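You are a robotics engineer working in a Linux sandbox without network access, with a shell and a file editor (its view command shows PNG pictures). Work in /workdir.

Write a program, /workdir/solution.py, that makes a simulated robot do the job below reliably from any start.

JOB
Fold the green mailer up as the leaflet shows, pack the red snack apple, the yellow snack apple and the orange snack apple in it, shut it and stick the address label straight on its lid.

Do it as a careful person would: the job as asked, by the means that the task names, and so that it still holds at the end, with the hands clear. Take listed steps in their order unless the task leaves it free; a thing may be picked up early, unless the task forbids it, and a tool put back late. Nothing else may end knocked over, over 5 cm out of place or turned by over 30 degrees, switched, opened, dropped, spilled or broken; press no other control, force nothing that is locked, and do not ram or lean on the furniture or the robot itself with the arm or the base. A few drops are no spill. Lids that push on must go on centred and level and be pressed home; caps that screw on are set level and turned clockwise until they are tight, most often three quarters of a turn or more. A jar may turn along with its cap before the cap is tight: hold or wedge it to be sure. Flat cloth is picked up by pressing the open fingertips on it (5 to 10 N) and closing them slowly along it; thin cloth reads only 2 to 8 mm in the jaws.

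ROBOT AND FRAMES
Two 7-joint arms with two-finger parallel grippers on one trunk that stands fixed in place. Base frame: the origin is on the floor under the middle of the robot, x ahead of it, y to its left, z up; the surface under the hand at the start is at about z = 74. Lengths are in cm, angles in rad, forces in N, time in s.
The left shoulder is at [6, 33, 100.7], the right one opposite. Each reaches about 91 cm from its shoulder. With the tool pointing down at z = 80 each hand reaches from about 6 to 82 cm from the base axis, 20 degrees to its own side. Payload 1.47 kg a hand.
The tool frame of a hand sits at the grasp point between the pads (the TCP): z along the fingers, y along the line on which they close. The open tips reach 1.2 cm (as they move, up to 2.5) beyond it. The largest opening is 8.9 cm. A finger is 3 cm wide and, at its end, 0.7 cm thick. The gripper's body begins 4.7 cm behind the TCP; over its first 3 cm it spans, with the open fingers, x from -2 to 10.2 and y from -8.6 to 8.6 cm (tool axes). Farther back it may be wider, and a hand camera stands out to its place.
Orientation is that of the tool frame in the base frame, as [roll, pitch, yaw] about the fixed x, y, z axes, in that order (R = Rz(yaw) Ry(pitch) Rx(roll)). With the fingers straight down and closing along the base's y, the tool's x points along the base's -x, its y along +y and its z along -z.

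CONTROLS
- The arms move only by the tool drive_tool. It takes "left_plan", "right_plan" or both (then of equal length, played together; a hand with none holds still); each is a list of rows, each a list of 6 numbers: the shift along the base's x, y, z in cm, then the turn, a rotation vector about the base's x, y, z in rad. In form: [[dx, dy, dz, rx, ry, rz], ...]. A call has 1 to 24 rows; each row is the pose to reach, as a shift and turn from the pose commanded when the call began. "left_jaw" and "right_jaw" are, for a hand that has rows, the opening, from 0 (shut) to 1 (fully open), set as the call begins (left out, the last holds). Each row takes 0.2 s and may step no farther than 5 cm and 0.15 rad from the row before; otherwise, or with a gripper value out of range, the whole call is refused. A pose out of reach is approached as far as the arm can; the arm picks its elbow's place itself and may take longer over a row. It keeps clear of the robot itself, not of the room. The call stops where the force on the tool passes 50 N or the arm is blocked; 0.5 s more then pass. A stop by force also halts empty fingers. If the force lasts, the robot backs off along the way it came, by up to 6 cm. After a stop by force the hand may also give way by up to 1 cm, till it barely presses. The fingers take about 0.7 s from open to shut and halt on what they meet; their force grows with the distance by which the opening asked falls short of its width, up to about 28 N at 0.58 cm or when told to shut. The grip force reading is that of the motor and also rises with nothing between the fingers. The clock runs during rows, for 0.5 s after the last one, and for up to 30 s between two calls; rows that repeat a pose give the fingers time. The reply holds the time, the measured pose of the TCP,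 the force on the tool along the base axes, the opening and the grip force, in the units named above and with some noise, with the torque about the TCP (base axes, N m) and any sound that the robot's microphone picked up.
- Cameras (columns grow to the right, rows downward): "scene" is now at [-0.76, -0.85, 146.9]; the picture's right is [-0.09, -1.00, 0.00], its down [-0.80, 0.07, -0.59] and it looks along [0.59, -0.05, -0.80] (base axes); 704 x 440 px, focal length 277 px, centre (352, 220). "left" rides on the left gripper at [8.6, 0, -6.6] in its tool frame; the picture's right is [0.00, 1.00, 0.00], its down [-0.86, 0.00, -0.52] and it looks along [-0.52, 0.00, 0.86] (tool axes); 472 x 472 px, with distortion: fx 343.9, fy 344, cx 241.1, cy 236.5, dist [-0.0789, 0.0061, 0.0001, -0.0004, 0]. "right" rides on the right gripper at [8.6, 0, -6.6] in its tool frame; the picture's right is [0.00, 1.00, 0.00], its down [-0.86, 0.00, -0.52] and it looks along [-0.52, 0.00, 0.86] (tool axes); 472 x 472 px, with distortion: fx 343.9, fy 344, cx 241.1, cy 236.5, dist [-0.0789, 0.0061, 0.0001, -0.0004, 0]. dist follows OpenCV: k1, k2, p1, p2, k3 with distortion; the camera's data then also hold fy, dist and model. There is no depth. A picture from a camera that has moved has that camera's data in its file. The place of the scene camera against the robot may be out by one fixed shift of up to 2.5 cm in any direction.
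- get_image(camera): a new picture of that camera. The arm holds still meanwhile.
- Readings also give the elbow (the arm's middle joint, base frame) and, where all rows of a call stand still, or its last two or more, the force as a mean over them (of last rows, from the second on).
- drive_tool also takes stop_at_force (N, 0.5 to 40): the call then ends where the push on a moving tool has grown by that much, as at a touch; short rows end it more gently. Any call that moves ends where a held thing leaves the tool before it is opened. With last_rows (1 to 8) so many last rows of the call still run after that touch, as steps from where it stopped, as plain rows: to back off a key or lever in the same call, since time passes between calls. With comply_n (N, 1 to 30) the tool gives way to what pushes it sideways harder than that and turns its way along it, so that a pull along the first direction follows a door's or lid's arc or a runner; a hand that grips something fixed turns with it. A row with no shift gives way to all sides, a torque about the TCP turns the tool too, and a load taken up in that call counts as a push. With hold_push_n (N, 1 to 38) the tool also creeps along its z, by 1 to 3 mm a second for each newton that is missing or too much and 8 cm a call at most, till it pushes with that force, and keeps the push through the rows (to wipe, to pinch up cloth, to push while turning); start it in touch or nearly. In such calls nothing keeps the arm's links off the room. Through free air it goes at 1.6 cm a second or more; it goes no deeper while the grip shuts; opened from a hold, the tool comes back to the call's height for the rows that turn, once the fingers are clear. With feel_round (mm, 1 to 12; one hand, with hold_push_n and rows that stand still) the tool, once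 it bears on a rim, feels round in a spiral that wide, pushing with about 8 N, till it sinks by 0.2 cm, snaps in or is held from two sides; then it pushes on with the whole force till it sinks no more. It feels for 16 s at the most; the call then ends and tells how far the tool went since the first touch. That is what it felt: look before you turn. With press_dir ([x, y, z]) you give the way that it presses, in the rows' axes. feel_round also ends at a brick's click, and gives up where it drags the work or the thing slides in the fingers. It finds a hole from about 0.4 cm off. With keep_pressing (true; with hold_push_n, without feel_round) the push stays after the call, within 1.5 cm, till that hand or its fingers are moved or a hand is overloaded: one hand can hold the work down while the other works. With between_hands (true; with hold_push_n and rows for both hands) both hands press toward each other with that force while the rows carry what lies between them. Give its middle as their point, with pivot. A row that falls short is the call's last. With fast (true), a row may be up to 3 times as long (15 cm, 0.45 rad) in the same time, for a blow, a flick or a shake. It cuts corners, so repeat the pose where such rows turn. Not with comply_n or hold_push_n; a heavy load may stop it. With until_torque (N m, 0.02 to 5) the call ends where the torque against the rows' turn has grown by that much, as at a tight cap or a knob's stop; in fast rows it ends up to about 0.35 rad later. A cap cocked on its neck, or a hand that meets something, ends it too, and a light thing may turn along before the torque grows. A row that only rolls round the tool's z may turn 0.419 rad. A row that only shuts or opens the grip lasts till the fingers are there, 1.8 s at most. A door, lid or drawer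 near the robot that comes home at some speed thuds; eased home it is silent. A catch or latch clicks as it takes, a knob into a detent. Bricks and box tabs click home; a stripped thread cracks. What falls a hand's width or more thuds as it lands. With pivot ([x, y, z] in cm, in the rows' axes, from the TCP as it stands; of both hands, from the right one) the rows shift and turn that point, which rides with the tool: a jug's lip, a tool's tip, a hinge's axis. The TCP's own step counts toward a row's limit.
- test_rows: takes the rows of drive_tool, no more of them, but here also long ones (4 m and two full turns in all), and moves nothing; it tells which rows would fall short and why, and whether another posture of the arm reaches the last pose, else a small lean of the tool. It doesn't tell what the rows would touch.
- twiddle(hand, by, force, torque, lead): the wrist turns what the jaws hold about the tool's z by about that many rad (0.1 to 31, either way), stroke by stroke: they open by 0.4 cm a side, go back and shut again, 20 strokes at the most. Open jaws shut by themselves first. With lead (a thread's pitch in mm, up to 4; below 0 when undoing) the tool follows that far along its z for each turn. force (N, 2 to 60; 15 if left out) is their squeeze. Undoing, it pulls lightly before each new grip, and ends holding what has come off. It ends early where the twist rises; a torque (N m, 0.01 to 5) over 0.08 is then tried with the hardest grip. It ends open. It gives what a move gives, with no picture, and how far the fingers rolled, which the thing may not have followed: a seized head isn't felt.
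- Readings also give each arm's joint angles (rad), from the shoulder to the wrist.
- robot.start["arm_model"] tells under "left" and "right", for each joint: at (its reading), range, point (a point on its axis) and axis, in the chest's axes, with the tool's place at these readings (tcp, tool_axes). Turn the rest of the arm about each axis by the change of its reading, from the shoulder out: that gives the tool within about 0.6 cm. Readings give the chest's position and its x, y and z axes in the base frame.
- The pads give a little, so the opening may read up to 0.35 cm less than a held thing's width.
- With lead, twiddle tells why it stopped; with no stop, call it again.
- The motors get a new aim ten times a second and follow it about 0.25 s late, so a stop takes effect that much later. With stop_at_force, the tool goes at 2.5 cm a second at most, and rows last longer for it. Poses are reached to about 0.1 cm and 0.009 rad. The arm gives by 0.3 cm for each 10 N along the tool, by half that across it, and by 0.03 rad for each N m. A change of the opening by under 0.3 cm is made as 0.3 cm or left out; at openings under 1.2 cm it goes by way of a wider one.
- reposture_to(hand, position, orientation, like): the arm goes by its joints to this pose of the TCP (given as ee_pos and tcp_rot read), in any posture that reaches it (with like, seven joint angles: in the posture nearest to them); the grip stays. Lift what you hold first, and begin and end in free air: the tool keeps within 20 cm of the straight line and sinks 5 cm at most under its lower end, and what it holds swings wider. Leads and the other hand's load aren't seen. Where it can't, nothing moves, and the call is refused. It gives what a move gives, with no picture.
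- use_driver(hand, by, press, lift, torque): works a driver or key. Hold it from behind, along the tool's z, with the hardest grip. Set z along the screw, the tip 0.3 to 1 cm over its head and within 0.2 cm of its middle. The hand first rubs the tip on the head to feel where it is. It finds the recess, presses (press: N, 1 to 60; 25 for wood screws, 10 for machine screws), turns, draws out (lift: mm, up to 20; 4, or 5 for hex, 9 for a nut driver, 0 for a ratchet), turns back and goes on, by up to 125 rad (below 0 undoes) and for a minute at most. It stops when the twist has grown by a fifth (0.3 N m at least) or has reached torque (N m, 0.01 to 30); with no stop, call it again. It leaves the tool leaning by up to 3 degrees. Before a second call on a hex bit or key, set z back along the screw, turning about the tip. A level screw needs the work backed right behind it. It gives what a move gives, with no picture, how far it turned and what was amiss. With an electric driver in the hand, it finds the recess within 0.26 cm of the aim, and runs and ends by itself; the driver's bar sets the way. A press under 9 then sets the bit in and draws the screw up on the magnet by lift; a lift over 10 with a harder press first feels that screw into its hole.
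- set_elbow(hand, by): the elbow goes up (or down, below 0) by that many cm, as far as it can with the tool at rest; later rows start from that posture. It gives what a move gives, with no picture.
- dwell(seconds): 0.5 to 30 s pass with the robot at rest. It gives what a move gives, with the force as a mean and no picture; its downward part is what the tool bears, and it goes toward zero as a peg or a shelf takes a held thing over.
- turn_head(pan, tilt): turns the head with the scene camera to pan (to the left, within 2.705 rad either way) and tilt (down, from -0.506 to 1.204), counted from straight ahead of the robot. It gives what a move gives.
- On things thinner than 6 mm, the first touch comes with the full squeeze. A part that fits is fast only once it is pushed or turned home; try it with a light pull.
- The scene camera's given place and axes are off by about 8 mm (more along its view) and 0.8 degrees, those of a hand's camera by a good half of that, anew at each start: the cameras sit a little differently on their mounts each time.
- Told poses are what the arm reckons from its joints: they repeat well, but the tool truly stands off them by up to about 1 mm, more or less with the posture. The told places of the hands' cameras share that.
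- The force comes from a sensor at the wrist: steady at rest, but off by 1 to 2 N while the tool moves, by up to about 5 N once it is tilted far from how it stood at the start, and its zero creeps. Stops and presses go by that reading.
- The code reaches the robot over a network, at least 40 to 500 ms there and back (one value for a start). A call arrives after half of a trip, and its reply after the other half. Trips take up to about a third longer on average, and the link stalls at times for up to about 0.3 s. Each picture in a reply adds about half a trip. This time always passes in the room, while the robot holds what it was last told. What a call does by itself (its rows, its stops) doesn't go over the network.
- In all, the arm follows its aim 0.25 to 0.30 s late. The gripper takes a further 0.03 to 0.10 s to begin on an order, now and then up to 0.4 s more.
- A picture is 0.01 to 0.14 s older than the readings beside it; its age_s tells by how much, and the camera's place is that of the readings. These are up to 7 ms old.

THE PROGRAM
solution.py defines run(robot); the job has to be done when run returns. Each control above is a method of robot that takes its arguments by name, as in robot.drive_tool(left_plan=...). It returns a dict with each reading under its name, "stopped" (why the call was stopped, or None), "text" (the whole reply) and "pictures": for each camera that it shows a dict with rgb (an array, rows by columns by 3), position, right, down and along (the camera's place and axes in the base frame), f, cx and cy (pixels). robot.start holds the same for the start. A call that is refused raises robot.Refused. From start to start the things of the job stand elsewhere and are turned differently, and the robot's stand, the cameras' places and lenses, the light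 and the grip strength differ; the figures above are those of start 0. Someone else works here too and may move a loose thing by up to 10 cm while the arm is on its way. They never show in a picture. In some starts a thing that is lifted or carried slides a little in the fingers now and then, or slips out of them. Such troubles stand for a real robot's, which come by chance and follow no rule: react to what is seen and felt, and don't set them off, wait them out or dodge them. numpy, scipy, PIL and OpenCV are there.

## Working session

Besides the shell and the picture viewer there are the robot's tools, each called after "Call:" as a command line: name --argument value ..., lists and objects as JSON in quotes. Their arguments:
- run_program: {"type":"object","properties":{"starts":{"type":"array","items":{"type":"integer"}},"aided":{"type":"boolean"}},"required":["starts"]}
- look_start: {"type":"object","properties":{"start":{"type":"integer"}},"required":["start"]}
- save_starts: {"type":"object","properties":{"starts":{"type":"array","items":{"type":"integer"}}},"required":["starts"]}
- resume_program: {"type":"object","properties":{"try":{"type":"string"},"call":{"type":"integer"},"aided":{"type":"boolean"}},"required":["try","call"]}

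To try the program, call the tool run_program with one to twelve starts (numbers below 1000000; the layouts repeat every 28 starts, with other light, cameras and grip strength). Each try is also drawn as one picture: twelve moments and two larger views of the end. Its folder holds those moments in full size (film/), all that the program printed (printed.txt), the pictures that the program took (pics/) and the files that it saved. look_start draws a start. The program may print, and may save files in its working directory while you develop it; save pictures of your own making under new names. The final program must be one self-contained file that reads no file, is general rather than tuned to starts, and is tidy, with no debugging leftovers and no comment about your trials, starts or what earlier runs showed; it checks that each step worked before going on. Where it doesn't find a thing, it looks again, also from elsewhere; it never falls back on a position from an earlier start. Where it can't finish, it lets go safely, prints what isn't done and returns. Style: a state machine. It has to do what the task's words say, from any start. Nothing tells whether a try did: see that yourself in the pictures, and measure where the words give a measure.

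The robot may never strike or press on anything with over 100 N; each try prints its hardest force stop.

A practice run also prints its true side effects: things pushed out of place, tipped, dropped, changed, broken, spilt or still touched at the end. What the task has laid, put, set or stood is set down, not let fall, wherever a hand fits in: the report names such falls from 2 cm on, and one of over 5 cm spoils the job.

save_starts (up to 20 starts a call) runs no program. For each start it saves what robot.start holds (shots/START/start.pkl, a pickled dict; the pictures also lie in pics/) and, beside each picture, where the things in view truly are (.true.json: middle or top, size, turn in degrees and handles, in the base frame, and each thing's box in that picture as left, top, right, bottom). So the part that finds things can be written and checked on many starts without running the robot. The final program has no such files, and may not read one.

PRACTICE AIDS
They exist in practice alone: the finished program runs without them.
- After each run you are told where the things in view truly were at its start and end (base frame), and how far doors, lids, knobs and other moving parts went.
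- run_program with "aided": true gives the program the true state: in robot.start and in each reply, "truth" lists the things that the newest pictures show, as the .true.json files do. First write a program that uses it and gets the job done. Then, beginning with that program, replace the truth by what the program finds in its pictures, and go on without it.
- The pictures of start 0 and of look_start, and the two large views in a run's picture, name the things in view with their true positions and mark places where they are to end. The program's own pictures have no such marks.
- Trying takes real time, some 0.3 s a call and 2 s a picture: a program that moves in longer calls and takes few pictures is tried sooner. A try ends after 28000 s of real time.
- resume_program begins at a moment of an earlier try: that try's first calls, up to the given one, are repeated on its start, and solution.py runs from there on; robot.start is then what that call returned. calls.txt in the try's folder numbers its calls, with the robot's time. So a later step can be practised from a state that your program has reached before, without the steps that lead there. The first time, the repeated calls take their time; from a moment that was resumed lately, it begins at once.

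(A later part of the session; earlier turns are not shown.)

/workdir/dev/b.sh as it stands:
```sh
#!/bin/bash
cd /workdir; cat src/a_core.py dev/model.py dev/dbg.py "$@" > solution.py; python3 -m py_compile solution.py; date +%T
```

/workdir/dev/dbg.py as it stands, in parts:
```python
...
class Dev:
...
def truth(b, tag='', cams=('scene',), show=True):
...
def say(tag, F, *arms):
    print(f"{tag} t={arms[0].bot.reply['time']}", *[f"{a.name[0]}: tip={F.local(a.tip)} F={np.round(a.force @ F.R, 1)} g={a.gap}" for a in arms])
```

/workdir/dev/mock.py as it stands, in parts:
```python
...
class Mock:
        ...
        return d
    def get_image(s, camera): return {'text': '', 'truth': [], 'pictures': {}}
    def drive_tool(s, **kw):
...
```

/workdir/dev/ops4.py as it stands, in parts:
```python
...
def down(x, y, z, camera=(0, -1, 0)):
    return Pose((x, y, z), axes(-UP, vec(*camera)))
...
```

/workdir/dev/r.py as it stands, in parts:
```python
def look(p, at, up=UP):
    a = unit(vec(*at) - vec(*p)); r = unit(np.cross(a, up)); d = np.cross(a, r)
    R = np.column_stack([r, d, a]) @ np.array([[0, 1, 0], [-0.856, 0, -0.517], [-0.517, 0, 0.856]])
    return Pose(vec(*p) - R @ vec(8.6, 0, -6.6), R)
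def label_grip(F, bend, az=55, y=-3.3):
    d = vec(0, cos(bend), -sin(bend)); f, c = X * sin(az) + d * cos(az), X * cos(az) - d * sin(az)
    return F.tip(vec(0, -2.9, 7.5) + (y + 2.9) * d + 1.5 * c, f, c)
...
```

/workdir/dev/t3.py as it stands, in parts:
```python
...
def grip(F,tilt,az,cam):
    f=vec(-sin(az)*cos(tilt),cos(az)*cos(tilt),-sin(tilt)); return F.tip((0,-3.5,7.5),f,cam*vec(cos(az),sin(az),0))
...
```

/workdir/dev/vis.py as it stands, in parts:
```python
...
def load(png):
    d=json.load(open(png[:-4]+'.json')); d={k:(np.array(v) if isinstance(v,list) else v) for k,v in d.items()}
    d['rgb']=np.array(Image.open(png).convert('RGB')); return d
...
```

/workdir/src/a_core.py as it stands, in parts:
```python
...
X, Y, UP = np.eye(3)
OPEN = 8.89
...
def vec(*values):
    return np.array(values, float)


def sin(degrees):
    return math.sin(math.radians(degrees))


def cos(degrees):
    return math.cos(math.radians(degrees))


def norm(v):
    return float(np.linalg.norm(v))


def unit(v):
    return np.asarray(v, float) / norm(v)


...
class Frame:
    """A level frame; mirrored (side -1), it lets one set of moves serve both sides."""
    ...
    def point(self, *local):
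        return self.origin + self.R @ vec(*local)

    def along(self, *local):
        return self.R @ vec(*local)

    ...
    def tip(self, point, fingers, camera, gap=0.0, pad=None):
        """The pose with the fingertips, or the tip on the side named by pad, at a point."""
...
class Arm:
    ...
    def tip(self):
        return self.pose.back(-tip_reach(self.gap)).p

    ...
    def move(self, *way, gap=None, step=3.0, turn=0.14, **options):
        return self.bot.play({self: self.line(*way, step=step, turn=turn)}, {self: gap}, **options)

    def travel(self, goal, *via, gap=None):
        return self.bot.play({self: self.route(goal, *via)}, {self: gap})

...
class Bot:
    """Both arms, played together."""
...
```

Call:
run_program --starts '[7,27,23,4]' --aided true

```text
start 7: the program ran to its end; ended at 34 s after 24 calls; force stops 0; side effects: apple label is still touched; picture: runs/039_start7/film.png
truly, at the start (base frame, cm): green mailer middle [48.4, 3.6, 74.1], turned -105.0 degrees; snack apple middle [48.2, -34.5, 76.5], turned -3.0 degrees; green mailer inside top [48.8, 3.5, 74.3], turned -105.0 degrees; snack apple middle [62.7, -37.9, 76.6], turned -105.0 degrees; snack apple middle [61.9, -20.2, 76.6], turned -143.0 degrees; address label middle [60.8, 35.2, 81.5], turned -94.0 degrees; green mailer front wall middle [39.4, 6.0, 74.1], turned to 0.0 degrees (shut 90.0, open 0.0); green mailer left front ear middle [42.8, 18.2, 74.1], turned to -0.0 degrees (shut 90.0, open 0.0); green mailer left outer wall middle [52.0, 16.9, 74.1], turned to -0.0 degrees (shut 90.0, open 0.0); green mailer back wall middle [57.4, 1.1, 74.1], turned to -0.0 degrees (shut 90.0, open 0.0); green mailer left wall top middle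 [53.0, 20.5, 74.1], turned to 0.0 degrees (shut 90.0, open 0.0); green mailer left back ear middle [60.6, 13.3, 74.1], turned to 0.0 degrees (shut 90.0, open 0.0); green mailer right inner wall middle [42.8, -17.0, 74.1], turned to 0.0 degrees (shut 90.0, open 0.0); green mailer right front ear middle [36.2, -6.2, 74.1], turned to -0.0 degrees (shut 90.0, open 0.0); green mailer left inner wall middle [54.0, 24.1, 74.1], turned to 0.0 degrees (shut 90.0, open 0.0); green mailer right outer wall middle [44.8, -9.7, 74.1], turned to -0.0 degrees (shut 90.0, open 0.0)
truly, at the end (base frame, cm): green mailer middle [48.4, 3.6, 74.1], turned -105.0 degrees; snack apple middle [48.2, -34.5, 76.5], turned -3.0 degrees; green mailer inside top [48.8, 3.5, 74.3], turned -105.0 degrees; snack apple middle [62.7, -37.9, 76.6], turned -105.0 degrees; snack apple middle [61.9, -20.2, 76.6], turned -143.0 degrees; address label middle [50.7, 35.9, 81.9], turned -95.0 degrees; label feeder middle [54.0, 35.6, 77.8], turned -95.0 degrees; green mailer left outer wall middle [52.0, 16.9, 74.1], turned to -0.0 degrees (shut 90.0, open 0.0); green mailer left back ear middle [60.6, 13.3, 74.1], turned to 0.0 degrees (shut 90.0, open 0.0); green mailer left wall top middle [53.0, 20.5, 74.1], turned to 0.0 degrees (shut 90.0, open 0.0); green mailer left inner wall middle [54.0, 24.1, 74.1], turned to 0.0 degrees (shut 90.0, open 0.0); green mailer left front ear middle [42.8, 18.2, 74.1], turned to -0.0 degrees (shut 90.0, open 0.0); green mailer back wall middle [57.4, 1.1, 74.1], turned to -0.0 degrees (shut 90.0, open 0.0); green mailer left lid wing middle [69.4, 10.0, 74.1], turned to 0.0 degrees (shut 90.0, open 0.0); green mailer front wall middle [39.4, 6.0, 74.1], turned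 to 0.0 degrees (shut 90.0, open 0.0); green mailer lid middle [66.3, -1.3, 74.1], turned to -0.0 degrees (shut 90.0, open 0.0)
truly, parts that move: green mailer front wall turns from 90 (shut) to 0 (open) degrees: 0 at the start, 0 to 0 on the way, 0 at the end; green mailer left front ear turns from 90 (shut) to 0 (open) degrees: -0 at the start, -0 to -0 on the way, -0 at the end; green mailer left outer wall turns from 90 (shut) to 0 (open) degrees: -0 at the start, -0 to -0 on the way, -0 at the end; green mailer back wall turns from 90 (shut) to 0 (open) degrees: -0 at the start, -0 to -0 on the way, -0 at the end; green mailer left wall top turns from 90 (shut) to 0 (open) degrees: 0 at the start, 0 to 0 on the way, 0 at the end; green mailer left back ear turns from 90 (shut) to 0 (open) degrees: 0 at the start, 0 to 0 on the way, 0 at the end; green mailer right inner wall turns from 90 (shut) to 0 (open) degrees: 0 at the start, 0 to 0 on the way, 0 at the end; green mailer right front ear turns from 90 (shut) to 0 (open) degrees: -0 at the start, -0 to -0 on the way, -0 at the end
ANG  (48.4, 3.6, 74.1, -105.0, 0) 
A t=19.7 l: tip=[ 0.97 -4.45  7.71] F=[ 1.6 -1.2 -0.7] g=2.76
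label t=21.1 l: tip=[ 0.91 -4.5   7.95] F=[ 1.3 -1.7  3.5] g=0.03
peel t=22.7 l: tip=[ 0.91 -4.5   7.95] F=[2.3 5.1 1. ] g=0.03
(60.8, 35.2, 81.7, -94.0, 0)
peel t=24.1 l: tip=[ 0.91 -4.52  7.98] F=[ 1.1 13.8 -0.8] g=0.03
(60.7, 35.2, 81.7, -94.0, 0)
peel t=25.4 l: tip=[ 0.9  -4.92  7.94] F=[ 1.8 14.  -0.9] g=0.03
(60.3, 35.2, 81.6, -94.0, 3)
peel t=26.9 l: tip=[ 0.86 -6.09  7.98] F=[ 2.5  9.8 -1.3] g=0.03
(59.2, 35.3, 81.7, -95.0, 0)
peel t=28.9 l: tip=[ 0.88 -8.19  8.04] F=[ 1.2  9.6 -6.3] g=0.03
(57.1, 35.4, 81.8, -95.0, 0)
peel t=31.4 l: tip=[  0.89 -12.42   8.08] F=[  1.4   3.  -13.5] g=0.09
(52.8, 35.7, 81.8, -95.0, 0)
peel t=33.3 l: tip=[  0.87 -14.54   8.17] F=[  1.2   3.8 -15. ] g=0.09
(50.7, 35.9, 81.9, -95.0, 0)

start 27: the program ran to its end; ended at 32 s after 24 calls; force stops 0; side effects: none; picture: runs/039_start27/film.png
truly, at the start (base frame, cm): green mailer middle [55.3, -3.5, 74.1], turned -82.0 degrees; snack apple middle [44.8, -29.6, 76.5], turned -144.0 degrees; green mailer inside top [55.7, -3.4, 74.3], turned -82.0 degrees; snack apple middle [55.2, -37.3, 76.6], turned 132.0 degrees; snack apple middle [67.3, -28.5, 76.6], turned 68.0 degrees; address label middle [61.0, 36.3, 81.5], turned -95.0 degrees; green mailer left front ear middle [44.4, 7.7, 74.1], turned to -0.0 degrees (shut 90.0, open 0.0); green mailer right front ear middle [48.0, -17.3, 74.1], turned to -0.0 degrees (shut 90.0, open 0.0); green mailer left outer wall middle [53.3, 10.2, 74.1], turned to -0.0 degrees (shut 90.0, open 0.0); green mailer front wall middle [46.1, -4.8, 74.1], turned to 0.0 degrees (shut 90.0, open 0.0); green mailer left wall top middle [52.8, 13.9, 74.1], turned to 0.0 degrees (shut 90.0, open 0.0); green mailer left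 inner wall middle [52.2, 17.6, 74.1], turned to 0.0 degrees (shut 90.0, open 0.0); green mailer right wall top middle [57.8, -20.9, 74.1], turned to 0.0 degrees (shut 90.0, open 0.0); green mailer right inner wall middle [58.3, -24.6, 74.1], turned to 0.0 degrees (shut 90.0, open 0.0); green mailer right outer wall middle [57.3, -17.1, 74.1], turned to -0.0 degrees (shut 90.0, open 0.0); green mailer left back ear middle [62.6, 10.4, 74.1], turned to 0.0 degrees (shut 90.0, open 0.0)
truly, at the end (base frame, cm): green mailer middle [55.3, -3.5, 74.1], turned -82.0 degrees; snack apple middle [44.9, -29.5, 76.5], turned -146.0 degrees; snack apple middle [55.2, -37.3, 76.6], turned 132.0 degrees; snack apple middle [67.3, -28.5, 76.6], turned 68.0 degrees; address label middle [60.7, 36.3, 87.3], turned -96.0 degrees; label feeder middle [59.5, 36.5, 82.2], turned -96.0 degrees; green mailer left wall top middle [52.8, 13.9, 74.1], turned to 0.0 degrees (shut 90.0, open 0.0); green mailer left inner wall middle [52.2, 17.6, 74.1], turned to 0.0 degrees (shut 90.0, open 0.0); green mailer left outer wall middle [53.3, 10.2, 74.1], turned to -0.0 degrees (shut 90.0, open 0.0); green mailer left back ear middle [62.6, 10.4, 74.1], turned to 0.0 degrees (shut 90.0, open 0.0); green mailer left front ear middle [44.4, 7.7, 74.1], turned to -0.0 degrees (shut 90.0, open 0.0); green mailer left lid wing middle [72.0, 10.8, 74.1], turned to 0.0 degrees (shut 90.0, open 0.0); green mailer back wall middle [64.6, -2.1, 74.1], turned to -0.0 degrees (shut 90.0, open 0.0); green mailer front wall middle [46.1, -4.8, 74.1], turned to 0.0 degrees (shut 90.0, open 0.0); green mailer lid middle [73.6, -0.8, 74.1], turned to -0.0 degrees (shut 90.0, open 0.0); green mailer tuck flap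 middle [82.4, 0.5, 74.1], turned to -0.0 degrees (shut 90.0, open 0.0)
truly, parts that move: green mailer left front ear turns from 90 (shut) to 0 (open) degrees: -0 at the start, -0 to -0 on the way, -0 at the end; green mailer right front ear turns from 90 (shut) to 0 (open) degrees: -0 at the start, -0 to -0 on the way, -0 at the end; green mailer left outer wall turns from 90 (shut) to 0 (open) degrees: -0 at the start, -0 to -0 on the way, -0 at the end; green mailer front wall turns from 90 (shut) to 0 (open) degrees: 0 at the start, 0 to 0 on the way, 0 at the end; green mailer left wall top turns from 90 (shut) to 0 (open) degrees: 0 at the start, 0 to 0 on the way, 0 at the end; green mailer left inner wall turns from 90 (shut) to 0 (open) degrees: 0 at the start, 0 to 0 on the way, 0 at the end; green mailer right wall top turns from 90 (shut) to 0 (open) degrees: 0 at the start, 0 to 0 on the way, 0 at the end; green mailer right inner wall turns from 90 (shut) to 0 (open) degrees: 0 at the start, 0 to 0 on the way, 0 at the end
ANG  (55.3, -3.5, 74.1, -82.0, 0) 
B t=19.6 l: tip=[ 0.96 -4.52  7.69] F=[ 0.1 -0.1 -0.2] g=2.76
label t=20.9 l: tip=[ 0.88 -4.46  7.91] F=[ 0.3 -1.4  3.8] g=0.03
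peel t=22.2 l: tip=[ 0.91 -4.43  7.96] F=[ 0.6  0.7 -1.7] g=0.03
(61.0, 36.3, 81.7, -95.0, 0)
peel t=23.3 l: tip=[ 0.91 -4.44  8.02] F=[-0.1  2.2 -7.6] g=0.03
(61.0, 36.3, 81.8, -95.0, 0)
peel t=24.4 l: tip=[ 0.91 -4.34  8.24] F=[  0.    4.3 -13.9] g=0.09
(61.1, 36.2, 82.0, -95.0, 1)
peel t=25.7 l: tip=[ 0.92 -4.18  9.2 ] F=[  0.6   5.  -15.5] g=0.09
(61.3, 36.2, 82.6, -95.0, 6)
peel t=27.2 l: tip=[ 0.86 -4.03 10.61] F=[  0.5   4.1 -15.8] g=0.12
(61.4, 36.3, 83.5, -94.0, 14)
peel t=29.1 l: tip=[ 0.85 -3.66 13.39] F=[  0.4   3.  -18.3] g=0.56
(61.3, 36.4, 85.2, -93.0, 32)
peel t=31.6 l: tip=[ 0.93 -3.08 17.4 ] F=[  0.5   0.4 -20.9] g=0.96
(60.8, 36.3, 87.5, -95.0, 53)

start 23: the program ran to its end; ended at 41 s after 24 calls; force stops 0; side effects: none; picture: runs/039_start23/film.png
truly, at the start (base frame, cm): green mailer middle [51.6, 2.5, 74.1], turned -115.0 degrees; snack apple middle [39.2, -26.7, 76.5], turned 68.0 degrees; green mailer inside top [51.9, 2.3, 74.3], turned -115.0 degrees; snack apple middle [66.5, -38.1, 76.6], turned -177.0 degrees; snack apple middle [49.9, -41.9, 76.6], turned 176.0 degrees; address label middle [61.7, 35.0, 81.5], turned -88.0 degrees; green mailer front wall middle [43.1, 6.4, 74.1], turned to 0.0 degrees (shut 90.0, open 0.0); green mailer left front ear middle [48.5, 17.8, 74.1], turned to -0.0 degrees (shut 90.0, open 0.0); green mailer right front ear middle [37.9, -5.1, 74.1], turned to -0.0 degrees (shut 90.0, open 0.0); green mailer right inner wall middle [42.7, -16.9, 74.1], turned to 0.0 degrees (shut 90.0, open 0.0); green mailer left outer wall middle [57.4, 15.0, 74.1], turned to -0.0 degrees (shut 90.0, open 0.0); green mailer right outer wall middle [45.8, -10.1, 74.1], turned to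 -0.0 degrees (shut 90.0, open 0.0); green mailer right wall top middle [44.2, -13.5, 74.1], turned to 0.0 degrees (shut 90.0, open 0.0); green mailer left wall top middle [58.9, 18.4, 74.1], turned to 0.0 degrees (shut 90.0, open 0.0); green mailer back wall middle [60.1, -1.4, 74.1], turned to -0.0 degrees (shut 90.0, open 0.0); green mailer left inner wall middle [60.5, 21.8, 74.1], turned to 0.0 degrees (shut 90.0, open 0.0)
truly, at the end (base frame, cm): green mailer middle [51.6, 2.5, 74.1], turned -115.0 degrees; snack apple middle [39.2, -26.7, 76.5], turned 68.0 degrees; green mailer inside top [51.9, 2.3, 74.3], turned -115.0 degrees; snack apple middle [66.5, -38.1, 76.6], turned -177.0 degrees; address label middle [60.9, 35.1, 87.4], turned -84.0 degrees; label feeder middle [59.9, 35.0, 82.2], turned -84.0 degrees; green mailer left outer wall middle [57.4, 15.0, 74.1], turned to -0.0 degrees (shut 90.0, open 0.0); green mailer left wall top middle [58.9, 18.4, 74.1], turned to 0.0 degrees (shut 90.0, open 0.0); green mailer left back ear middle [65.2, 10.1, 74.1], turned to 0.0 degrees (shut 90.0, open 0.0); green mailer left inner wall middle [60.5, 21.8, 74.1], turned to 0.0 degrees (shut 90.0, open 0.0); green mailer left front ear middle [48.5, 17.8, 74.1], turned to -0.0 degrees (shut 90.0, open 0.0); green mailer back wall middle [60.1, -1.4, 74.1], turned to -0.0 degrees (shut 90.0, open 0.0); green mailer front wall middle [43.1, 6.4, 74.1], turned to 0.0 degrees (shut 90.0, open 0.0); green mailer left lid wing middle [73.4, 5.4, 74.1], turned to 0.0 degrees (shut 90.0, open 0.0); green mailer lid middle [68.4, -5.3, 74.1], turned to -0.0 degrees (shut 90.0, open 0.0); green mailer right outer wall middle [45.8, -10.1, 74.1], turned to -0.0 degrees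 (shut 90.0, open 0.0)
truly, parts that move: green mailer front wall turns from 90 (shut) to 0 (open) degrees: 0 at the start, 0 to 0 on the way, 0 at the end; green mailer left front ear turns from 90 (shut) to 0 (open) degrees: -0 at the start, -0 to -0 on the way, -0 at the end; green mailer right front ear turns from 90 (shut) to 0 (open) degrees: -0 at the start, -0 to -0 on the way, -0 at the end; green mailer right inner wall turns from 90 (shut) to 0 (open) degrees: 0 at the start, 0 to 0 on the way, 0 at the end; green mailer left outer wall turns from 90 (shut) to 0 (open) degrees: -0 at the start, -0 to -0 on the way, -0 at the end; green mailer right outer wall turns from 90 (shut) to 0 (open) degrees: -0 at the start, -0 to -0 on the way, -0 at the end; green mailer right wall top turns from 90 (shut) to 0 (open) degrees: 0 at the start, 0 to 0 on the way, 0 at the end; green mailer left wall top turns from 90 (shut) to 0 (open) degrees: 0 at the start, 0 to 0 on the way, 0 at the end
ANG  (51.6, 2.5, 74.1, -115.0, 0) 
C t=23.3 l: tip=[ 0.87 -4.28  8.34] F=[ 0.3 -0.1  0.6] g=2.76
label t=24.8 l: tip=[ 0.95 -4.39  9.01] F=[ 1.2 -6.2 13.4] g=0.07
peel t=27.0 l: tip=[ 0.96 -4.36  9.04] F=[ 1.6 -7.  11.1] g=0.07
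(61.8, 35.0, 82.3, -88.0, 0)
peel t=28.6 l: tip=[ 0.96 -4.33  9.07] F=[ 0.7 -3.3  4.3] g=0.05
(61.8, 35.0, 82.3, -88.0, 0)
peel t=30.3 l: tip=[ 0.97 -4.31  9.13] F=[ 1.5 -1.2 -3. ] g=0.05
(61.8, 35.0, 82.4, -88.0, 0)
peel t=32.1 l: tip=[ 0.85 -3.92  9.82] F=[  1.1   4.5 -14.2] g=0.07
(62.1, 35.1, 82.8, -88.0, 3)
peel t=34.1 l: tip=[ 0.75 -3.81 11.41] F=[  0.5   4.  -15.3] g=0.07
(62.1, 35.2, 84.0, -88.0, 14)
peel t=36.6 l: tip=[ 0.79 -3.43 14.06] F=[ -0.3   2.5 -16.3] g=0.19
(62.2, 35.2, 85.4, -88.0, 33)
peel t=40.5 l: tip=[ 0.84 -2.86 18.29] F=[  0.4  -0.  -20.2] g=0.53
(60.9, 35.0, 87.5, -89.0, 56)

start 4: the program crashed; ended at 27 s after 15 calls; force stops 0; side effects: apple label is still touched; picture: runs/039_start4/film.png
truly, at the start (base frame, cm): green mailer middle [56.2, -4.4, 74.1], turned -103.0 degrees; snack apple middle [45.7, -35.6, 76.5], turned 31.0 degrees; green mailer inside top [56.6, -4.5, 74.3], turned -103.0 degrees; snack apple middle [65.3, -33.3, 76.6], turned -41.0 degrees; snack apple middle [77.6, -27.2, 76.6], turned -41.0 degrees; address label middle [54.7, 29.1, 81.5], turned -95.0 degrees; green mailer right inner wall middle [51.5, -25.2, 74.1], turned to 0.0 degrees (shut 90.0, open 0.0); green mailer right wall top middle [52.4, -21.5, 74.1], turned to 0.0 degrees (shut 90.0, open 0.0); green mailer right front ear middle [44.5, -14.7, 74.1], turned to -0.0 degrees (shut 90.0, open 0.0); green mailer right outer wall middle [53.2, -17.8, 74.1], turned to -0.0 degrees (shut 90.0, open 0.0); green mailer left front ear middle [50.0, 10.0, 74.1], turned to -0.0 degrees (shut 90.0, open 0.0); green mailer front wall middle [47.1, -2.3, 74.1], turned to 0.0 degrees (shut 90.0, open 0.0); green mailer right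 back ear middle [62.4, -18.7, 74.1], turned to 0.0 degrees (shut 90.0, open 0.0); green mailer left outer wall middle [59.3, 9.1, 74.1], turned to -0.0 degrees (shut 90.0, open 0.0); green mailer left wall top middle [60.1, 12.8, 74.1], turned to 0.0 degrees (shut 90.0, open 0.0); green mailer left inner wall middle [60.9, 16.4, 74.1], turned to 0.0 degrees (shut 90.0, open 0.0)
truly, at the end (base frame, cm): green mailer middle [56.2, -4.4, 74.1], turned -103.0 degrees; green mailer inside top [56.6, -4.5, 74.3], turned -103.0 degrees; snack apple middle [65.3, -33.3, 76.6], turned -41.0 degrees; snack apple middle [77.6, -27.2, 76.6], turned -41.0 degrees; address label middle [54.7, 29.0, 82.9], turned -95.0 degrees; label feeder middle [58.0, 28.8, 77.7], turned -95.0 degrees; green mailer left front ear middle [50.0, 10.0, 74.1], turned to -0.0 degrees (shut 90.0, open 0.0); green mailer left outer wall middle [59.3, 9.1, 74.1], turned to -0.0 degrees (shut 90.0, open 0.0); green mailer front wall middle [47.1, -2.3, 74.1], turned to 0.0 degrees (shut 90.0, open 0.0); green mailer left wall top middle [60.1, 12.8, 74.1], turned to 0.0 degrees (shut 90.0, open 0.0); green mailer left inner wall middle [60.9, 16.4, 74.1], turned to 0.0 degrees (shut 90.0, open 0.0); green mailer left back ear middle [68.0, 5.9, 74.1], turned to 0.0 degrees (shut 90.0, open 0.0); green mailer back wall middle [65.4, -6.4, 74.1], turned to -0.0 degrees (shut 90.0, open 0.0); green mailer right front ear middle [44.5, -14.7, 74.1], turned to -0.0 degrees (shut 90.0, open 0.0); green mailer right outer wall middle [53.2, -17.8, 74.1], turned to -0.0 degrees (shut 90.0, open 0.0); green mailer left lid wing middle [76.9, 3.0, 74.1], turned to 0.0 degrees (shut 90.0, open 0.0)
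truly, parts that move: green mailer right inner wall turns from 90 (shut) to 0 (open) degrees: 0 at the start, 0 to 0 on the way, 0 at the end; green mailer right wall top turns from 90 (shut) to 0 (open) degrees: 0 at the start, 0 to 0 on the way, 0 at the end; green mailer right front ear turns from 90 (shut) to 0 (open) degrees: -0 at the start, -0 to -0 on the way, -0 at the end; green mailer right outer wall turns from 90 (shut) to 0 (open) degrees: -0 at the start, -0 to -0 on the way, -0 at the end; green mailer left front ear turns from 90 (shut) to 0 (open) degrees: -0 at the start, -0 to -0 on the way, -0 at the end; green mailer front wall turns from 90 (shut) to 0 (open) degrees: 0 at the start, 0 to 0 on the way, 0 at the end; green mailer right back ear turns from 90 (shut) to 0 (open) degrees: 0 at the start, 0 to 0 on the way, 0 at the end; green mailer left outer wall turns from 90 (shut) to 0 (open) degrees: -0 at the start, -0 to -0 on the way, -0 at the end
ANG  (56.2, -4.4, 74.1, -103.0, 0) 
D t=19.5 l: tip=[ 0.96 -4.45  7.71] F=[-1.7 -1.2  4.2] g=2.75
label t=20.9 l: tip=[ 0.92 -4.48  7.92] F=[-2.5 -2.1  8. ] g=0.03
peel t=23.1 l: tip=[ 0.9 -4.1  9. ] F=[-0.3 -3.9 15.5] g=0.06
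(54.7, 29.1, 82.4, -95.0, 0)
peel t=25.1 l: tip=[ 0.92 -3.28  9.86] F=[ 0.1  1.4 17.1] g=0.06
(54.7, 29.0, 82.9, -95.0, 0)
  !! left hand out of reach, approached as far as the arm can: row 1 (row 1: joint 7 at its end (1 is at the shoulder); short by 0.3 cm and 0.105 rad)
Traceback (most recent call last):
  File "solution.py", line 399, in run
    L.move(p, step=0.6); say('peel', label, L); print(truth(b, '', ('right',), False).get('L'))
    ~~~~~~^^^^^^^^^^^^^
  File "solution.py", line 223, in move
    return self.bot.play({self: self.line(*way, step=step, turn=turn)}, {self: gap}, **options)
           ~~~~~~~~~~~~~^^^^^^^^^^^^^^^^^^^^^^^^^^^^^^^^^^^^^^^^^^^^^^^^^^^^^^^^^^^^^^^^^^^^^^^
  File "solution.py", line 264, in play
    raise Trouble(stopped or f'the {short[0]} arm fell short')
<run_path>.Trouble: the left arm fell short
```

```bash
cd /workdir
python3 - <<'E'
s=open('dev/r.py').read()
s=s[:s.index('def label_grip')]+'''def label_grip(F, bend, az=55, reach=0.9):
    d = vec(0, cos(bend), -sin(bend)); f, c = X * sin(az) + d * cos(az), X * cos(az) - d * sin(az)
    return F.tip(vec(0, -1.7, 7.5) - reach * d + 1.5 * c, f, -c)
def run(robot):
    b = Bot(Dev(robot)); L, R = b.arms
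    l = truth(b).get('L', (60.8, 35.2, 0, -94)); label = Frame(l[0], l[1], l[3])
    top = {60.8: 90, 61.0: 60, 61.7: 125}[l[0]]
    L.travel(down(40, 38, 102, (1, 0, 0)))
    R.travel(look(label.point(30, -5, 19), label.point(0, -2, 12), UP), vec(50, -20, 105), gap=OPEN)
    g = label_grip(label, 30, reach=1.3)
    L.travel(g + label.along(-2, -6, 5), gap=4.4); L.move(g + label.along(0, -3, 1.2)); L.move(g, step=1); say(top, label, L); L.grip(0); say('label', label, L); truth(b, 'grip', ('left', 'right'), False)
    way = [label_grip(label, a, reach=1.3) for a in (45, 60, 75, 90, 108, 125) if a <= top]
    way += [way[-1] + z * label.along(0, 1 - cos(top), sin(top)) for z in (0.2, 0.5, 1, 2, 3.3, 5, 7, 9)]
    for p in way:
        L.move(p, step=0.6); say('peel', label, L); print(truth(b, '', ('right',), False).get('L'))
        if norm(L.force) > 22: break
'''
open('dev/r.py','w').write(s)
E
dev/b.sh dev/ops4.py dev/r.py; python3 dev/mock.py | grep -E '#|time'
```

```text
12:18:46
time 30.400000000000006 calls 19
```

Call:
run_program --starts '[7,27,23]' --aided true

```text
start 7: the program ran to its end; ended at 38 s after 33 calls; force stops 0; side effects: apple label feed tipped; apple label is still touched; picture: runs/040_start7/film.png
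truly, at the start (base frame, cm): green mailer middle [48.4, 3.6, 74.1], turned -105.0 degrees; snack apple middle [48.2, -34.5, 76.5], turned -3.0 degrees; green mailer inside top [48.8, 3.5, 74.3], turned -105.0 degrees; snack apple middle [62.7, -37.9, 76.6], turned -105.0 degrees; snack apple middle [61.9, -20.2, 76.6], turned -143.0 degrees; address label middle [60.8, 35.2, 81.5], turned -94.0 degrees; green mailer front wall middle [39.4, 6.0, 74.1], turned to 0.0 degrees (shut 90.0, open 0.0); green mailer left front ear middle [42.8, 18.2, 74.1], turned to -0.0 degrees (shut 90.0, open 0.0); green mailer left outer wall middle [52.0, 16.9, 74.1], turned to -0.0 degrees (shut 90.0, open 0.0); green mailer back wall middle [57.4, 1.1, 74.1], turned to -0.0 degrees (shut 90.0, open 0.0); green mailer left wall top middle [53.0, 20.5, 74.1], turned to 0.0 degrees (shut 90.0, open 0.0); green mailer left back ear middle [60.6, 13.3, 74.1], turned to 0.0 degrees (shut 90.0, open 0.0); green mailer right inner wall middle [42.8, -17.0, 74.1], turned to 0.0 degrees (shut 90.0, open 0.0); green mailer right front ear middle [36.2, -6.2, 74.1], turned to -0.0 degrees (shut 90.0, open 0.0); green mailer left inner wall middle [54.0, 24.1, 74.1], turned to 0.0 degrees (shut 90.0, open 0.0); green mailer right outer wall middle [44.8, -9.7, 74.1], turned to -0.0 degrees (shut 90.0, open 0.0)
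truly, at the end (base frame, cm): green mailer middle [48.4, 3.6, 74.1], turned -105.0 degrees; snack apple middle [48.2, -34.5, 76.5], turned -3.0 degrees; green mailer inside top [48.8, 3.5, 74.3], turned -105.0 degrees; snack apple middle [62.7, -37.9, 76.6], turned -105.0 degrees; snack apple middle [61.9, -20.2, 76.6], turned -143.0 degrees; address label middle [68.9, 34.5, 88.3], turned -94.0 degrees; label feeder middle [67.8, 34.6, 83.1], turned -94.0 degrees; green mailer left outer wall middle [52.0, 16.9, 74.1], turned to -0.0 degrees (shut 90.0, open 0.0); green mailer left back ear middle [60.6, 13.3, 74.1], turned to 0.0 degrees (shut 90.0, open 0.0); green mailer left wall top middle [53.0, 20.5, 74.1], turned to 0.0 degrees (shut 90.0, open 0.0); green mailer left inner wall middle [54.0, 24.1, 74.1], turned to 0.0 degrees (shut 90.0, open 0.0); green mailer left front ear middle [42.8, 18.2, 74.1], turned to -0.0 degrees (shut 90.0, open 0.0); green mailer back wall middle [57.4, 1.1, 74.1], turned to -0.0 degrees (shut 90.0, open 0.0); green mailer front wall middle [39.4, 6.0, 74.1], turned to 0.0 degrees (shut 90.0, open 0.0); green mailer lid middle [66.3, -1.3, 74.1], turned to -0.0 degrees (shut 90.0, open 0.0); green mailer right back ear middle [54.0, -11.0, 74.1], turned to 0.0 degrees (shut 90.0, open 0.0)
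truly, parts that move: green mailer front wall turns from 90 (shut) to 0 (open) degrees: 0 at the start, 0 to 0 on the way, 0 at the end; green mailer left front ear turns from 90 (shut) to 0 (open) degrees: -0 at the start, -0 to -0 on the way, -0 at the end; green mailer left outer wall turns from 90 (shut) to 0 (open) degrees: -0 at the start, -0 to -0 on the way, -0 at the end; green mailer back wall turns from 90 (shut) to 0 (open) degrees: -0 at the start, -0 to -0 on the way, -0 at the end; green mailer left wall top turns from 90 (shut) to 0 (open) degrees: 0 at the start, 0 to 0 on the way, 0 at the end; green mailer left back ear turns from 90 (shut) to 0 (open) degrees: 0 at the start, 0 to 0 on the way, 0 at the end; green mailer right inner wall turns from 90 (shut) to 0 (open) degrees: 0 at the start, 0 to 0 on the way, 0 at the end; green mailer right front ear turns from 90 (shut) to 0 (open) degrees: -0 at the start, -0 to -0 on the way, -0 at the end
ANG  (48.4, 3.6, 74.1, -105.0, 0) 
90 t=16.0 l: tip=[ 0.8  -3.9   8.73] F=[ 0.9 -0.9 -1. ] g=4.41
label t=17.4 l: tip=[ 0.89 -3.85  8.81] F=[1.7 0.1 1.1] g=0.03
peel t=19.2 l: tip=[ 0.86 -3.48  9.28] F=[2.3 0.3 0.8] g=0.03
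(60.8, 35.1, 82.7, -94.0, 0)
peel t=20.8 l: tip=[ 0.88 -2.96  9.72] F=[ 2.5 -1.2  1.5] g=0.03
(60.8, 35.1, 82.9, -94.0, 0)
peel t=22.3 l: tip=[ 0.84 -2.37  9.96] F=[ 2.5 -0.6  1.2] g=0.03
(60.8, 35.1, 83.1, -94.0, 0)
peel t=23.8 l: tip=[ 0.85 -1.75 10.04] F=[1.6 0.2 0.9] g=0.03
(60.8, 35.0, 83.2, -94.0, 0)
peel t=25.1 l: tip=[ 0.84 -1.71 10.05] F=[ 1.3 -3.2 -2.8] g=0.03
(60.8, 35.0, 83.2, -94.0, 0)
peel t=26.4 l: tip=[ 0.84 -1.65 10.1 ] F=[ 1.1 -9.5 -3.2] g=0.03
(60.8, 35.0, 83.2, -94.0, 0)
peel t=27.9 l: tip=[ 0.84 -1.29 10.67] F=[  2.  -12.6  -2. ] g=0.09
(61.1, 35.0, 83.5, -94.0, 2)
peel t=29.7 l: tip=[ 0.84 -0.28 11.84] F=[  2.  -14.    1.5] g=0.09
(62.1, 34.9, 84.3, -94.0, 9)
peel t=31.6 l: tip=[ 0.83  1.22 13.23] F=[ 1.4 -9.6  0.5] g=0.09
(63.6, 34.8, 85.2, -94.0, 18)
peel t=33.7 l: tip=[ 0.84  3.2  14.68] F=[ 0.5 -2.1 -7.5] g=0.03
(65.4, 34.7, 85.9, -94.0, 28)
peel t=35.9 l: tip=[ 0.91  5.27 16.31] F=[  0.6   1.  -19.9] g=0.03
(67.2, 34.5, 86.3, -94.0, 47)
peel t=38.0 l: tip=[ 0.84  7.3  18.64] F=[  0.8   0.5 -21.8] g=0.03
(68.8, 34.5, 88.2, -94.0, 58)

start 27: the program crashed; ended at 33 s after 28 calls; force stops 0; side effects: none; picture: runs/040_start27/film.png
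truly, at the start (base frame, cm): green mailer middle [55.3, -3.5, 74.1], turned -82.0 degrees; snack apple middle [44.8, -29.6, 76.5], turned -144.0 degrees; green mailer inside top [55.7, -3.4, 74.3], turned -82.0 degrees; snack apple middle [55.2, -37.3, 76.6], turned 132.0 degrees; snack apple middle [67.3, -28.5, 76.6], turned 68.0 degrees; address label middle [61.0, 36.3, 81.5], turned -95.0 degrees; green mailer left front ear middle [44.4, 7.7, 74.1], turned to -0.0 degrees (shut 90.0, open 0.0); green mailer right front ear middle [48.0, -17.3, 74.1], turned to -0.0 degrees (shut 90.0, open 0.0); green mailer left outer wall middle [53.3, 10.2, 74.1], turned to -0.0 degrees (shut 90.0, open 0.0); green mailer front wall middle [46.1, -4.8, 74.1], turned to 0.0 degrees (shut 90.0, open 0.0); green mailer left wall top middle [52.8, 13.9, 74.1], turned to 0.0 degrees (shut 90.0, open 0.0); green mailer left inner wall middle [52.2, 17.6, 74.1], turned to 0.0 degrees (shut 90.0, open 0.0); green mailer right wall top middle [57.8, -20.9, 74.1], turned to 0.0 degrees (shut 90.0, open 0.0); green mailer right inner wall middle [58.3, -24.6, 74.1], turned to 0.0 degrees (shut 90.0, open 0.0); green mailer right outer wall middle [57.3, -17.1, 74.1], turned to -0.0 degrees (shut 90.0, open 0.0); green mailer left back ear middle [62.6, 10.4, 74.1], turned to 0.0 degrees (shut 90.0, open 0.0)
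truly, at the end (base frame, cm): green mailer middle [55.3, -3.5, 74.1], turned -82.0 degrees; snack apple middle [45.0, -29.4, 76.5], turned -148.0 degrees; green mailer inside top [55.7, -3.4, 74.3], turned -82.0 degrees; snack apple middle [55.2, -37.3, 76.6], turned 132.0 degrees; snack apple middle [67.3, -28.5, 76.6], turned 68.0 degrees; address label middle [60.8, 36.2, 81.5], turned -94.0 degrees; green mailer left wall top middle [52.8, 13.9, 74.1], turned to 0.0 degrees (shut 90.0, open 0.0); green mailer left inner wall middle [52.2, 17.6, 74.1], turned to 0.0 degrees (shut 90.0, open 0.0); green mailer left outer wall middle [53.3, 10.2, 74.1], turned to -0.0 degrees (shut 90.0, open 0.0); label feeder middle [64.1, 36.0, 77.7], turned -94.0 degrees; green mailer left front ear middle [44.4, 7.7, 74.1], turned to -0.0 degrees (shut 90.0, open 0.0); green mailer left lid wing middle [72.0, 10.8, 74.1], turned to 0.0 degrees (shut 90.0, open 0.0); green mailer back wall middle [64.6, -2.1, 74.1], turned to -0.0 degrees (shut 90.0, open 0.0); green mailer front wall middle [46.1, -4.8, 74.1], turned to 0.0 degrees (shut 90.0, open 0.0); green mailer lid middle [73.6, -0.8, 74.1], turned to -0.0 degrees (shut 90.0, open 0.0); green mailer tuck flap middle [82.4, 0.5, 74.1], turned to -0.0 degrees (shut 90.0, open 0.0)
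truly, parts that move: green mailer left front ear turns from 90 (shut) to 0 (open) degrees: -0 at the start, -0 to -0 on the way, -0 at the end; green mailer right front ear turns from 90 (shut) to 0 (open) degrees: -0 at the start, -0 to -0 on the way, -0 at the end; green mailer left outer wall turns from 90 (shut) to 0 (open) degrees: -0 at the start, -0 to -0 on the way, -0 at the end; green mailer front wall turns from 90 (shut) to 0 (open) degrees: 0 at the start, 0 to 0 on the way, 0 at the end; green mailer left wall top turns from 90 (shut) to 0 (open) degrees: 0 at the start, 0 to 0 on the way, 0 at the end; green mailer left inner wall turns from 90 (shut) to 0 (open) degrees: 0 at the start, 0 to 0 on the way, 0 at the end; green mailer right wall top turns from 90 (shut) to 0 (open) degrees: 0 at the start, 0 to 0 on the way, 0 at the end; green mailer right inner wall turns from 90 (shut) to 0 (open) degrees: 0 at the start, 0 to 0 on the way, 0 at the end
ANG  (55.3, -3.5, 74.1, -82.0, 0) 
60 t=17.5 l: tip=[ 0.82 -3.94  8.76] F=[ 0.1  0.1 -0.3] g=4.43
label t=19.4 l: tip=[ 0.85 -4.13  8.99] F=[ 0.  -7.   5.4] g=0.03
peel t=20.9 l: tip=[ 0.88 -3.69  9.57] F=[ 1.3 -8.3  8.4] g=0.03
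(61.0, 36.2, 82.7, -95.0, 0)
peel t=22.2 l: tip=[ 0.86 -3.1  10.04] F=[ 2.  -6.1  8.6] g=0.03
(61.0, 36.2, 82.9, -95.0, 0)
peel t=23.3 l: tip=[ 0.85 -3.    9.96] F=[ 1.2 -4.4  2.9] g=0.03
(61.0, 36.2, 83.0, -95.0, 0)
peel t=24.4 l: tip=[ 0.84 -2.96  9.91] F=[ 1.  -2.8 -2.8] g=0.03
(61.0, 36.2, 83.0, -95.0, 0)
peel t=25.5 l: tip=[ 0.82 -2.88 10.03] F=[ 0.3 -6.9 -6.5] g=0.09
(61.1, 36.2, 83.0, -95.0, 0)
peel t=26.8 l: tip=[ 0.82 -2.39 10.8 ] F=[-0.  -5.7 -6.7] g=0.09
(61.6, 36.2, 83.5, -95.0, 4)
peel t=28.4 l: tip=[ 0.83 -1.42 12.21] F=[-1.2 -1.8 -9.5] g=0.09
(62.7, 36.1, 84.3, -95.0, 11)
peel t=29.9 l: tip=[ 0.92 -0.45 13.66] F=[ -0.5   1.  -12.8] g=0.09
(63.8, 36.0, 85.0, -95.0, 18)
peel t=31.6 l: tip=[ 0.96  0.64 15.31] F=[  0.6   2.2 -14.7] g=0.03
(64.1, 35.9, 85.4, -94.0, 21)
  STOP stopped in row 1 (left hand): the held thing left the tool; the commanded pose is now the measured one
Traceback (most recent call last):
  File "solution.py", line 395, in run
    L.move(p, step=0.6); say('peel', label, L); print(truth(b, '', ('right',), False).get('L'))
    ~~~~~~^^^^^^^^^^^^^
  File "solution.py", line 223, in move
    return self.bot.play({self: self.line(*way, step=step, turn=turn)}, {self: gap}, **options)
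           ~~~~~~~~~~~~~^^^^^^^^^^^^^^^^^^^^^^^^^^^^^^^^^^^^^^^^^^^^^^^^^^^^^^^^^^^^^^^^^^^^^^^
  File "solution.py", line 264, in play
    raise Trouble(stopped or f'the {short[0]} arm fell short')
<run_path>.Trouble: stopped in row 1 (left hand): the held thing left the tool; the commanded pose is now the measured one

start 23: the program crashed; ended at 40 s after 30 calls; force stops 0; side effects: apple label is still touched; picture: runs/040_start23/film.png
truly, at the start (base frame, cm): green mailer middle [51.6, 2.5, 74.1], turned -115.0 degrees; snack apple middle [39.2, -26.7, 76.5], turned 68.0 degrees; green mailer inside top [51.9, 2.3, 74.3], turned -115.0 degrees; snack apple middle [66.5, -38.1, 76.6], turned -177.0 degrees; snack apple middle [49.9, -41.9, 76.6], turned 176.0 degrees; address label middle [61.7, 35.0, 81.5], turned -88.0 degrees; green mailer front wall middle [43.1, 6.4, 74.1], turned to 0.0 degrees (shut 90.0, open 0.0); green mailer left front ear middle [48.5, 17.8, 74.1], turned to -0.0 degrees (shut 90.0, open 0.0); green mailer right front ear middle [37.9, -5.1, 74.1], turned to -0.0 degrees (shut 90.0, open 0.0); green mailer right inner wall middle [42.7, -16.9, 74.1], turned to 0.0 degrees (shut 90.0, open 0.0); green mailer left outer wall middle [57.4, 15.0, 74.1], turned to -0.0 degrees (shut 90.0, open 0.0); green mailer right outer wall middle [45.8, -10.1, 74.1], turned to -0.0 degrees (shut 90.0, open 0.0); green mailer right wall top middle [44.2, -13.5, 74.1], turned to 0.0 degrees (shut 90.0, open 0.0); green mailer left wall top middle [58.9, 18.4, 74.1], turned to 0.0 degrees (shut 90.0, open 0.0); green mailer back wall middle [60.1, -1.4, 74.1], turned to -0.0 degrees (shut 90.0, open 0.0); green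 mailer left inner wall middle [60.5, 21.8, 74.1], turned to 0.0 degrees (shut 90.0, open 0.0)
truly, at the end (base frame, cm): green mailer middle [51.6, 2.5, 74.1], turned -115.0 degrees; snack apple middle [39.2, -26.7, 76.5], turned 68.0 degrees; green mailer inside top [51.9, 2.3, 74.3], turned -115.0 degrees; snack apple middle [66.5, -38.1, 76.6], turned -177.0 degrees; snack apple middle [49.9, -41.9, 76.6], turned 176.0 degrees; address label middle [64.7, 35.1, 83.9], turned -88.0 degrees; label feeder middle [67.4, 35.2, 78.5], turned -88.0 degrees; green mailer left outer wall middle [57.4, 15.0, 74.1], turned to -0.0 degrees (shut 90.0, open 0.0); green mailer left wall top middle [58.9, 18.4, 74.1], turned to 0.0 degrees (shut 90.0, open 0.0); green mailer left back ear middle [65.2, 10.1, 74.1], turned to 0.0 degrees (shut 90.0, open 0.0); green mailer left inner wall middle [60.5, 21.8, 74.1], turned to 0.0 degrees (shut 90.0, open 0.0); green mailer left front ear middle [48.5, 17.8, 74.1], turned to -0.0 degrees (shut 90.0, open 0.0); green mailer back wall middle [60.1, -1.4, 74.1], turned to -0.0 degrees (shut 90.0, open 0.0); green mailer front wall middle [43.1, 6.4, 74.1], turned to 0.0 degrees (shut 90.0, open 0.0); green mailer lid middle [68.4, -5.3, 74.1], turned to -0.0 degrees (shut 90.0, open 0.0); green mailer right back ear middle [54.7, -12.9, 74.1], turned to 0.0 degrees (shut 90.0, open 0.0)
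truly, parts that move: green mailer front wall turns from 90 (shut) to 0 (open) degrees: 0 at the start, 0 to 0 on the way, 0 at the end; green mailer left front ear turns from 90 (shut) to 0 (open) degrees: -0 at the start, -0 to -0 on the way, -0 at the end; green mailer right front ear turns from 90 (shut) to 0 (open) degrees: -0 at the start, -0 to -0 on the way, -0 at the end; green mailer right inner wall turns from 90 (shut) to 0 (open) degrees: 0 at the start, 0 to 0 on the way, 0 at the end; green mailer left outer wall turns from 90 (shut) to 0 (open) degrees: -0 at the start, -0 to -0 on the way, -0 at the end; green mailer right outer wall turns from 90 (shut) to 0 (open) degrees: -0 at the start, -0 to -0 on the way, -0 at the end; green mailer right wall top turns from 90 (shut) to 0 (open) degrees: 0 at the start, 0 to 0 on the way, 0 at the end; green mailer left wall top turns from 90 (shut) to 0 (open) degrees: 0 at the start, 0 to 0 on the way, 0 at the end
ANG  (51.6, 2.5, 74.1, -115.0, 0) 
125 t=17.6 l: tip=[ 0.81 -3.91  8.75] F=[0.3 0.1 0.6] g=4.44
label t=19.1 l: tip=[ 0.92 -4.22  9.01] F=[  0.5 -10.2   8.7] g=0.05
peel t=21.4 l: tip=[ 0.93 -3.74  9.62] F=[ 1.3 -9.5 10.1] g=0.05
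(61.8, 35.0, 82.7, -88.0, 0)
peel t=23.3 l: tip=[ 0.92 -3.14 10.08] F=[ 0.7 -5.5  8. ] g=0.05
(61.8, 35.0, 82.9, -88.0, 0)
peel t=25.1 l: tip=[ 0.91 -2.4  10.17] F=[ 1.7 -2.   5.5] g=0.05
(61.8, 35.0, 83.1, -88.0, 0)
peel t=27.0 l: tip=[ 0.91 -1.7  10.12] F=[ 0.1 -0.9  3.8] g=0.05
(61.8, 35.0, 83.2, -88.0, 0)
peel t=29.1 l: tip=[ 0.89 -0.92  9.92] F=[0.5 0.2 2.5] g=0.05
(61.8, 35.0, 83.1, -88.0, 0)
peel t=31.1 l: tip=[ 0.87 -0.29  9.6 ] F=[-0.6 -2.1  2.9] g=0.05
(61.8, 35.0, 82.9, -88.0, 0)
peel t=32.8 l: tip=[ 0.87 -0.25  9.58] F=[-0.7 -7.6  1.1] g=0.05
(61.8, 35.0, 82.9, -88.0, 0)
peel t=34.4 l: tip=[ 0.87 -0.14  9.67] F=[  0.4 -14.9   0.3] g=0.07
(61.9, 35.0, 83.0, -88.0, 1)
peel t=36.3 l: tip=[ 0.84  0.54 10.26] F=[ -0.7 -18.1   4.2] g=0.07
(62.6, 35.1, 83.4, -88.0, 4)
peel t=38.3 l: tip=[ 0.91  2.53 10.79] F=[ 0.9 -8.5 -2.6] g=0.05
(64.6, 35.1, 83.7, -88.0, 7)
  !! left hand out of reach, approached as far as the arm can: row 1 (row 1: the arm is stretched; short by 0.4 cm and 0.0 rad)
Traceback (most recent call last):
  File "solution.py", line 395, in run
    L.move(p, step=0.6); say('peel', label, L); print(truth(b, '', ('right',), False).get('L'))
    ~~~~~~^^^^^^^^^^^^^
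  File "solution.py", line 223, in move
    return self.bot.play({self: self.line(*way, step=step, turn=turn)}, {self: gap}, **options)
           ~~~~~~~~~~~~~^^^^^^^^^^^^^^^^^^^^^^^^^^^^^^^^^^^^^^^^^^^^^^^^^^^^^^^^^^^^^^^^^^^^^^^
  File "solution.py", line 264, in play
    raise Trouble(stopped or f'the {short[0]} arm fell short')
<run_path>.Trouble: the left arm fell short
```

```bash
cd /workdir
python3 - <<'E'
s=open('dev/r.py').read()
s=s[:s.index('def label_grip')]+'''def label_grip(F, bend, az, reach, x=0, cam=1):
    d = vec(0, cos(bend), -sin(bend)); f, c = X * sin(az) + d * cos(az), X * cos(az) - d * sin(az)
    return F.tip(vec(x, -1.7, 7.5) - reach * d + 1.5 * abs(sin(az)) * -d, f, cam * c)
def trial(b, L, label, name, g, dirs, limit=9):
    L.travel(g + label.along(0, -6, 6), gap=4.4); L.move(g + label.along(0, -3, 1.2)); L.move(g, step=1); L.grip(0); say(name, label, L); truth(b, '', ('left',), False)
    for d in dirs:
        hit = L.move(g + 2.0 * label.along(*unit(d)), step=0.4, stop_at_force=limit); say(f'  {d} {hit}', label, L)
        if not hit: print(truth(b, '', ('scene', 'left'), False).get('L')); return True
        L.move(g, step=0.5)
    L.grip(4.4); L.move(g + label.along(0, -3, 1.2), g + label.along(0, -6, 6))
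def run(robot):
    b = Bot(Dev(robot)); L, R = b.arms
    l = truth(b).get('L', (60.2, 43.2, 0, -122)); label = Frame(l[0], l[1], l[3])
    R.travel(look((62, -25, 100), (92, -35, 88), UP), gap=OPEN); truth(b, '', ('right',), False)
    L.travel(down(45, 42, 102, (1, 0, 0)))
    L.travel(look(label.point(-4, -10, 24), label.point(0, 2, 6), UP)); truth(b, '', ('left',), False)
    D = [(0, -1, 0.6), (0, 0, 1), (0, -1, 0), (1, 0, 0), (0, -1, -0.6), (0, 1, 0.3)]
    if trial(b, L, label, 'front', label_grip(label, 22, 0, 1.3), D): return
    if trial(b, L, label, 'steep', label_grip(label, 45, 0, 0.6), D[:2]): return
    g = label_grip(label, 45, 0, 0.6)
    L.move(g + label.along(0, -3, 1.2), g); L.grip(0)
    b.robot.drive_tool(left_plan=[np.r_[label.along(0, -3, 4), 0, 0, 0].tolist()] * 2, fast=True); b.reply = b.robot.dwell(seconds=0.5); say('jerk', label, L); print(truth(b, '', ('scene', 'left'), False).get('L'))
'''
open('dev/r.py','w').write(s)
E
sed -i 's/    def get_image(s, camera)/    def dwell(s, seconds): return s.rep()\n    def get_image(s, camera)/' dev/mock.py
dev/b.sh dev/ops4.py dev/r.py; python3 dev/mock.py -v | grep -E '#|time' | head -20; python3 -c "
import json
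for t in json.load(open('shots/9/pics/000_scene.true.json'))['things']: print(t['name'],t.get('centre'),t.get('yaw'))" | grep -v 'mailer '
```

```text
12:23:01
   #1 run:394 n=15 near=21 r J3 0.1 J4 2.2 J5[-2.5,-0.2] J6[0.79,1.4] J7[2.3,2.9] e=0.000
   #2 run:395 n=11 near=46 l J3 0.1 J4 2.4 J5[-0.1,-0.0] J6[1.16,1.2] J7[-0.2,1.7] e=0.000
   #3 run:396 n=13 near=65 l J3 0.1 J4 2.1 J5[0.1,1.3] J6[1.26,1.4] J7[-2.4,-0.4] e=0.000
   #4 trial:385 n=24 near=74 l J3 0.0 J4 2.3 J5[1.3,1.5] J6[1.16,1.3] J7[-2.3,0.8] e=0.000
   #5 trial:385 n=10 near=68 l J3 0.0 J4 2.4 J5[1.5,1.6] J6[1.11,1.2] J7[0.9,2.2] e=0.000
   #6 trial:385 n=2 near=66 l J3 0.0 J4 2.4 J5[1.6,1.7] J6[1.07,1.1] J7[2.1,2.1] e=0.000
   #7 trial:385 n=4 near=65 l J3 0.0 J4 2.4 J5[1.7,1.8] J6[1.04,1.1] J7[2.0,2.1] e=0.000
   #8 trial:385 n=1 near=65 l J3 0.0 J4 2.3 J5[1.8,1.8] J6[1.04,1.0] J7[2.0,2.0] e=0.000
   #9 trial:387 n=5 near=65 l J3 0.0 J4 2.4 J5[1.7,1.8] J6[1.05,1.1] J7[2.0,2.1] e=0.000
time 22.400000000000002 calls 9
snack apple [47.5, -33.2, 76.5] 149.0
snack apple [63.2, -27.5, 76.6] -23.0
snack apple [69.9, -16.4, 76.6] -100.0
address label [60.2, 43.2, 81.5] -122.0
```

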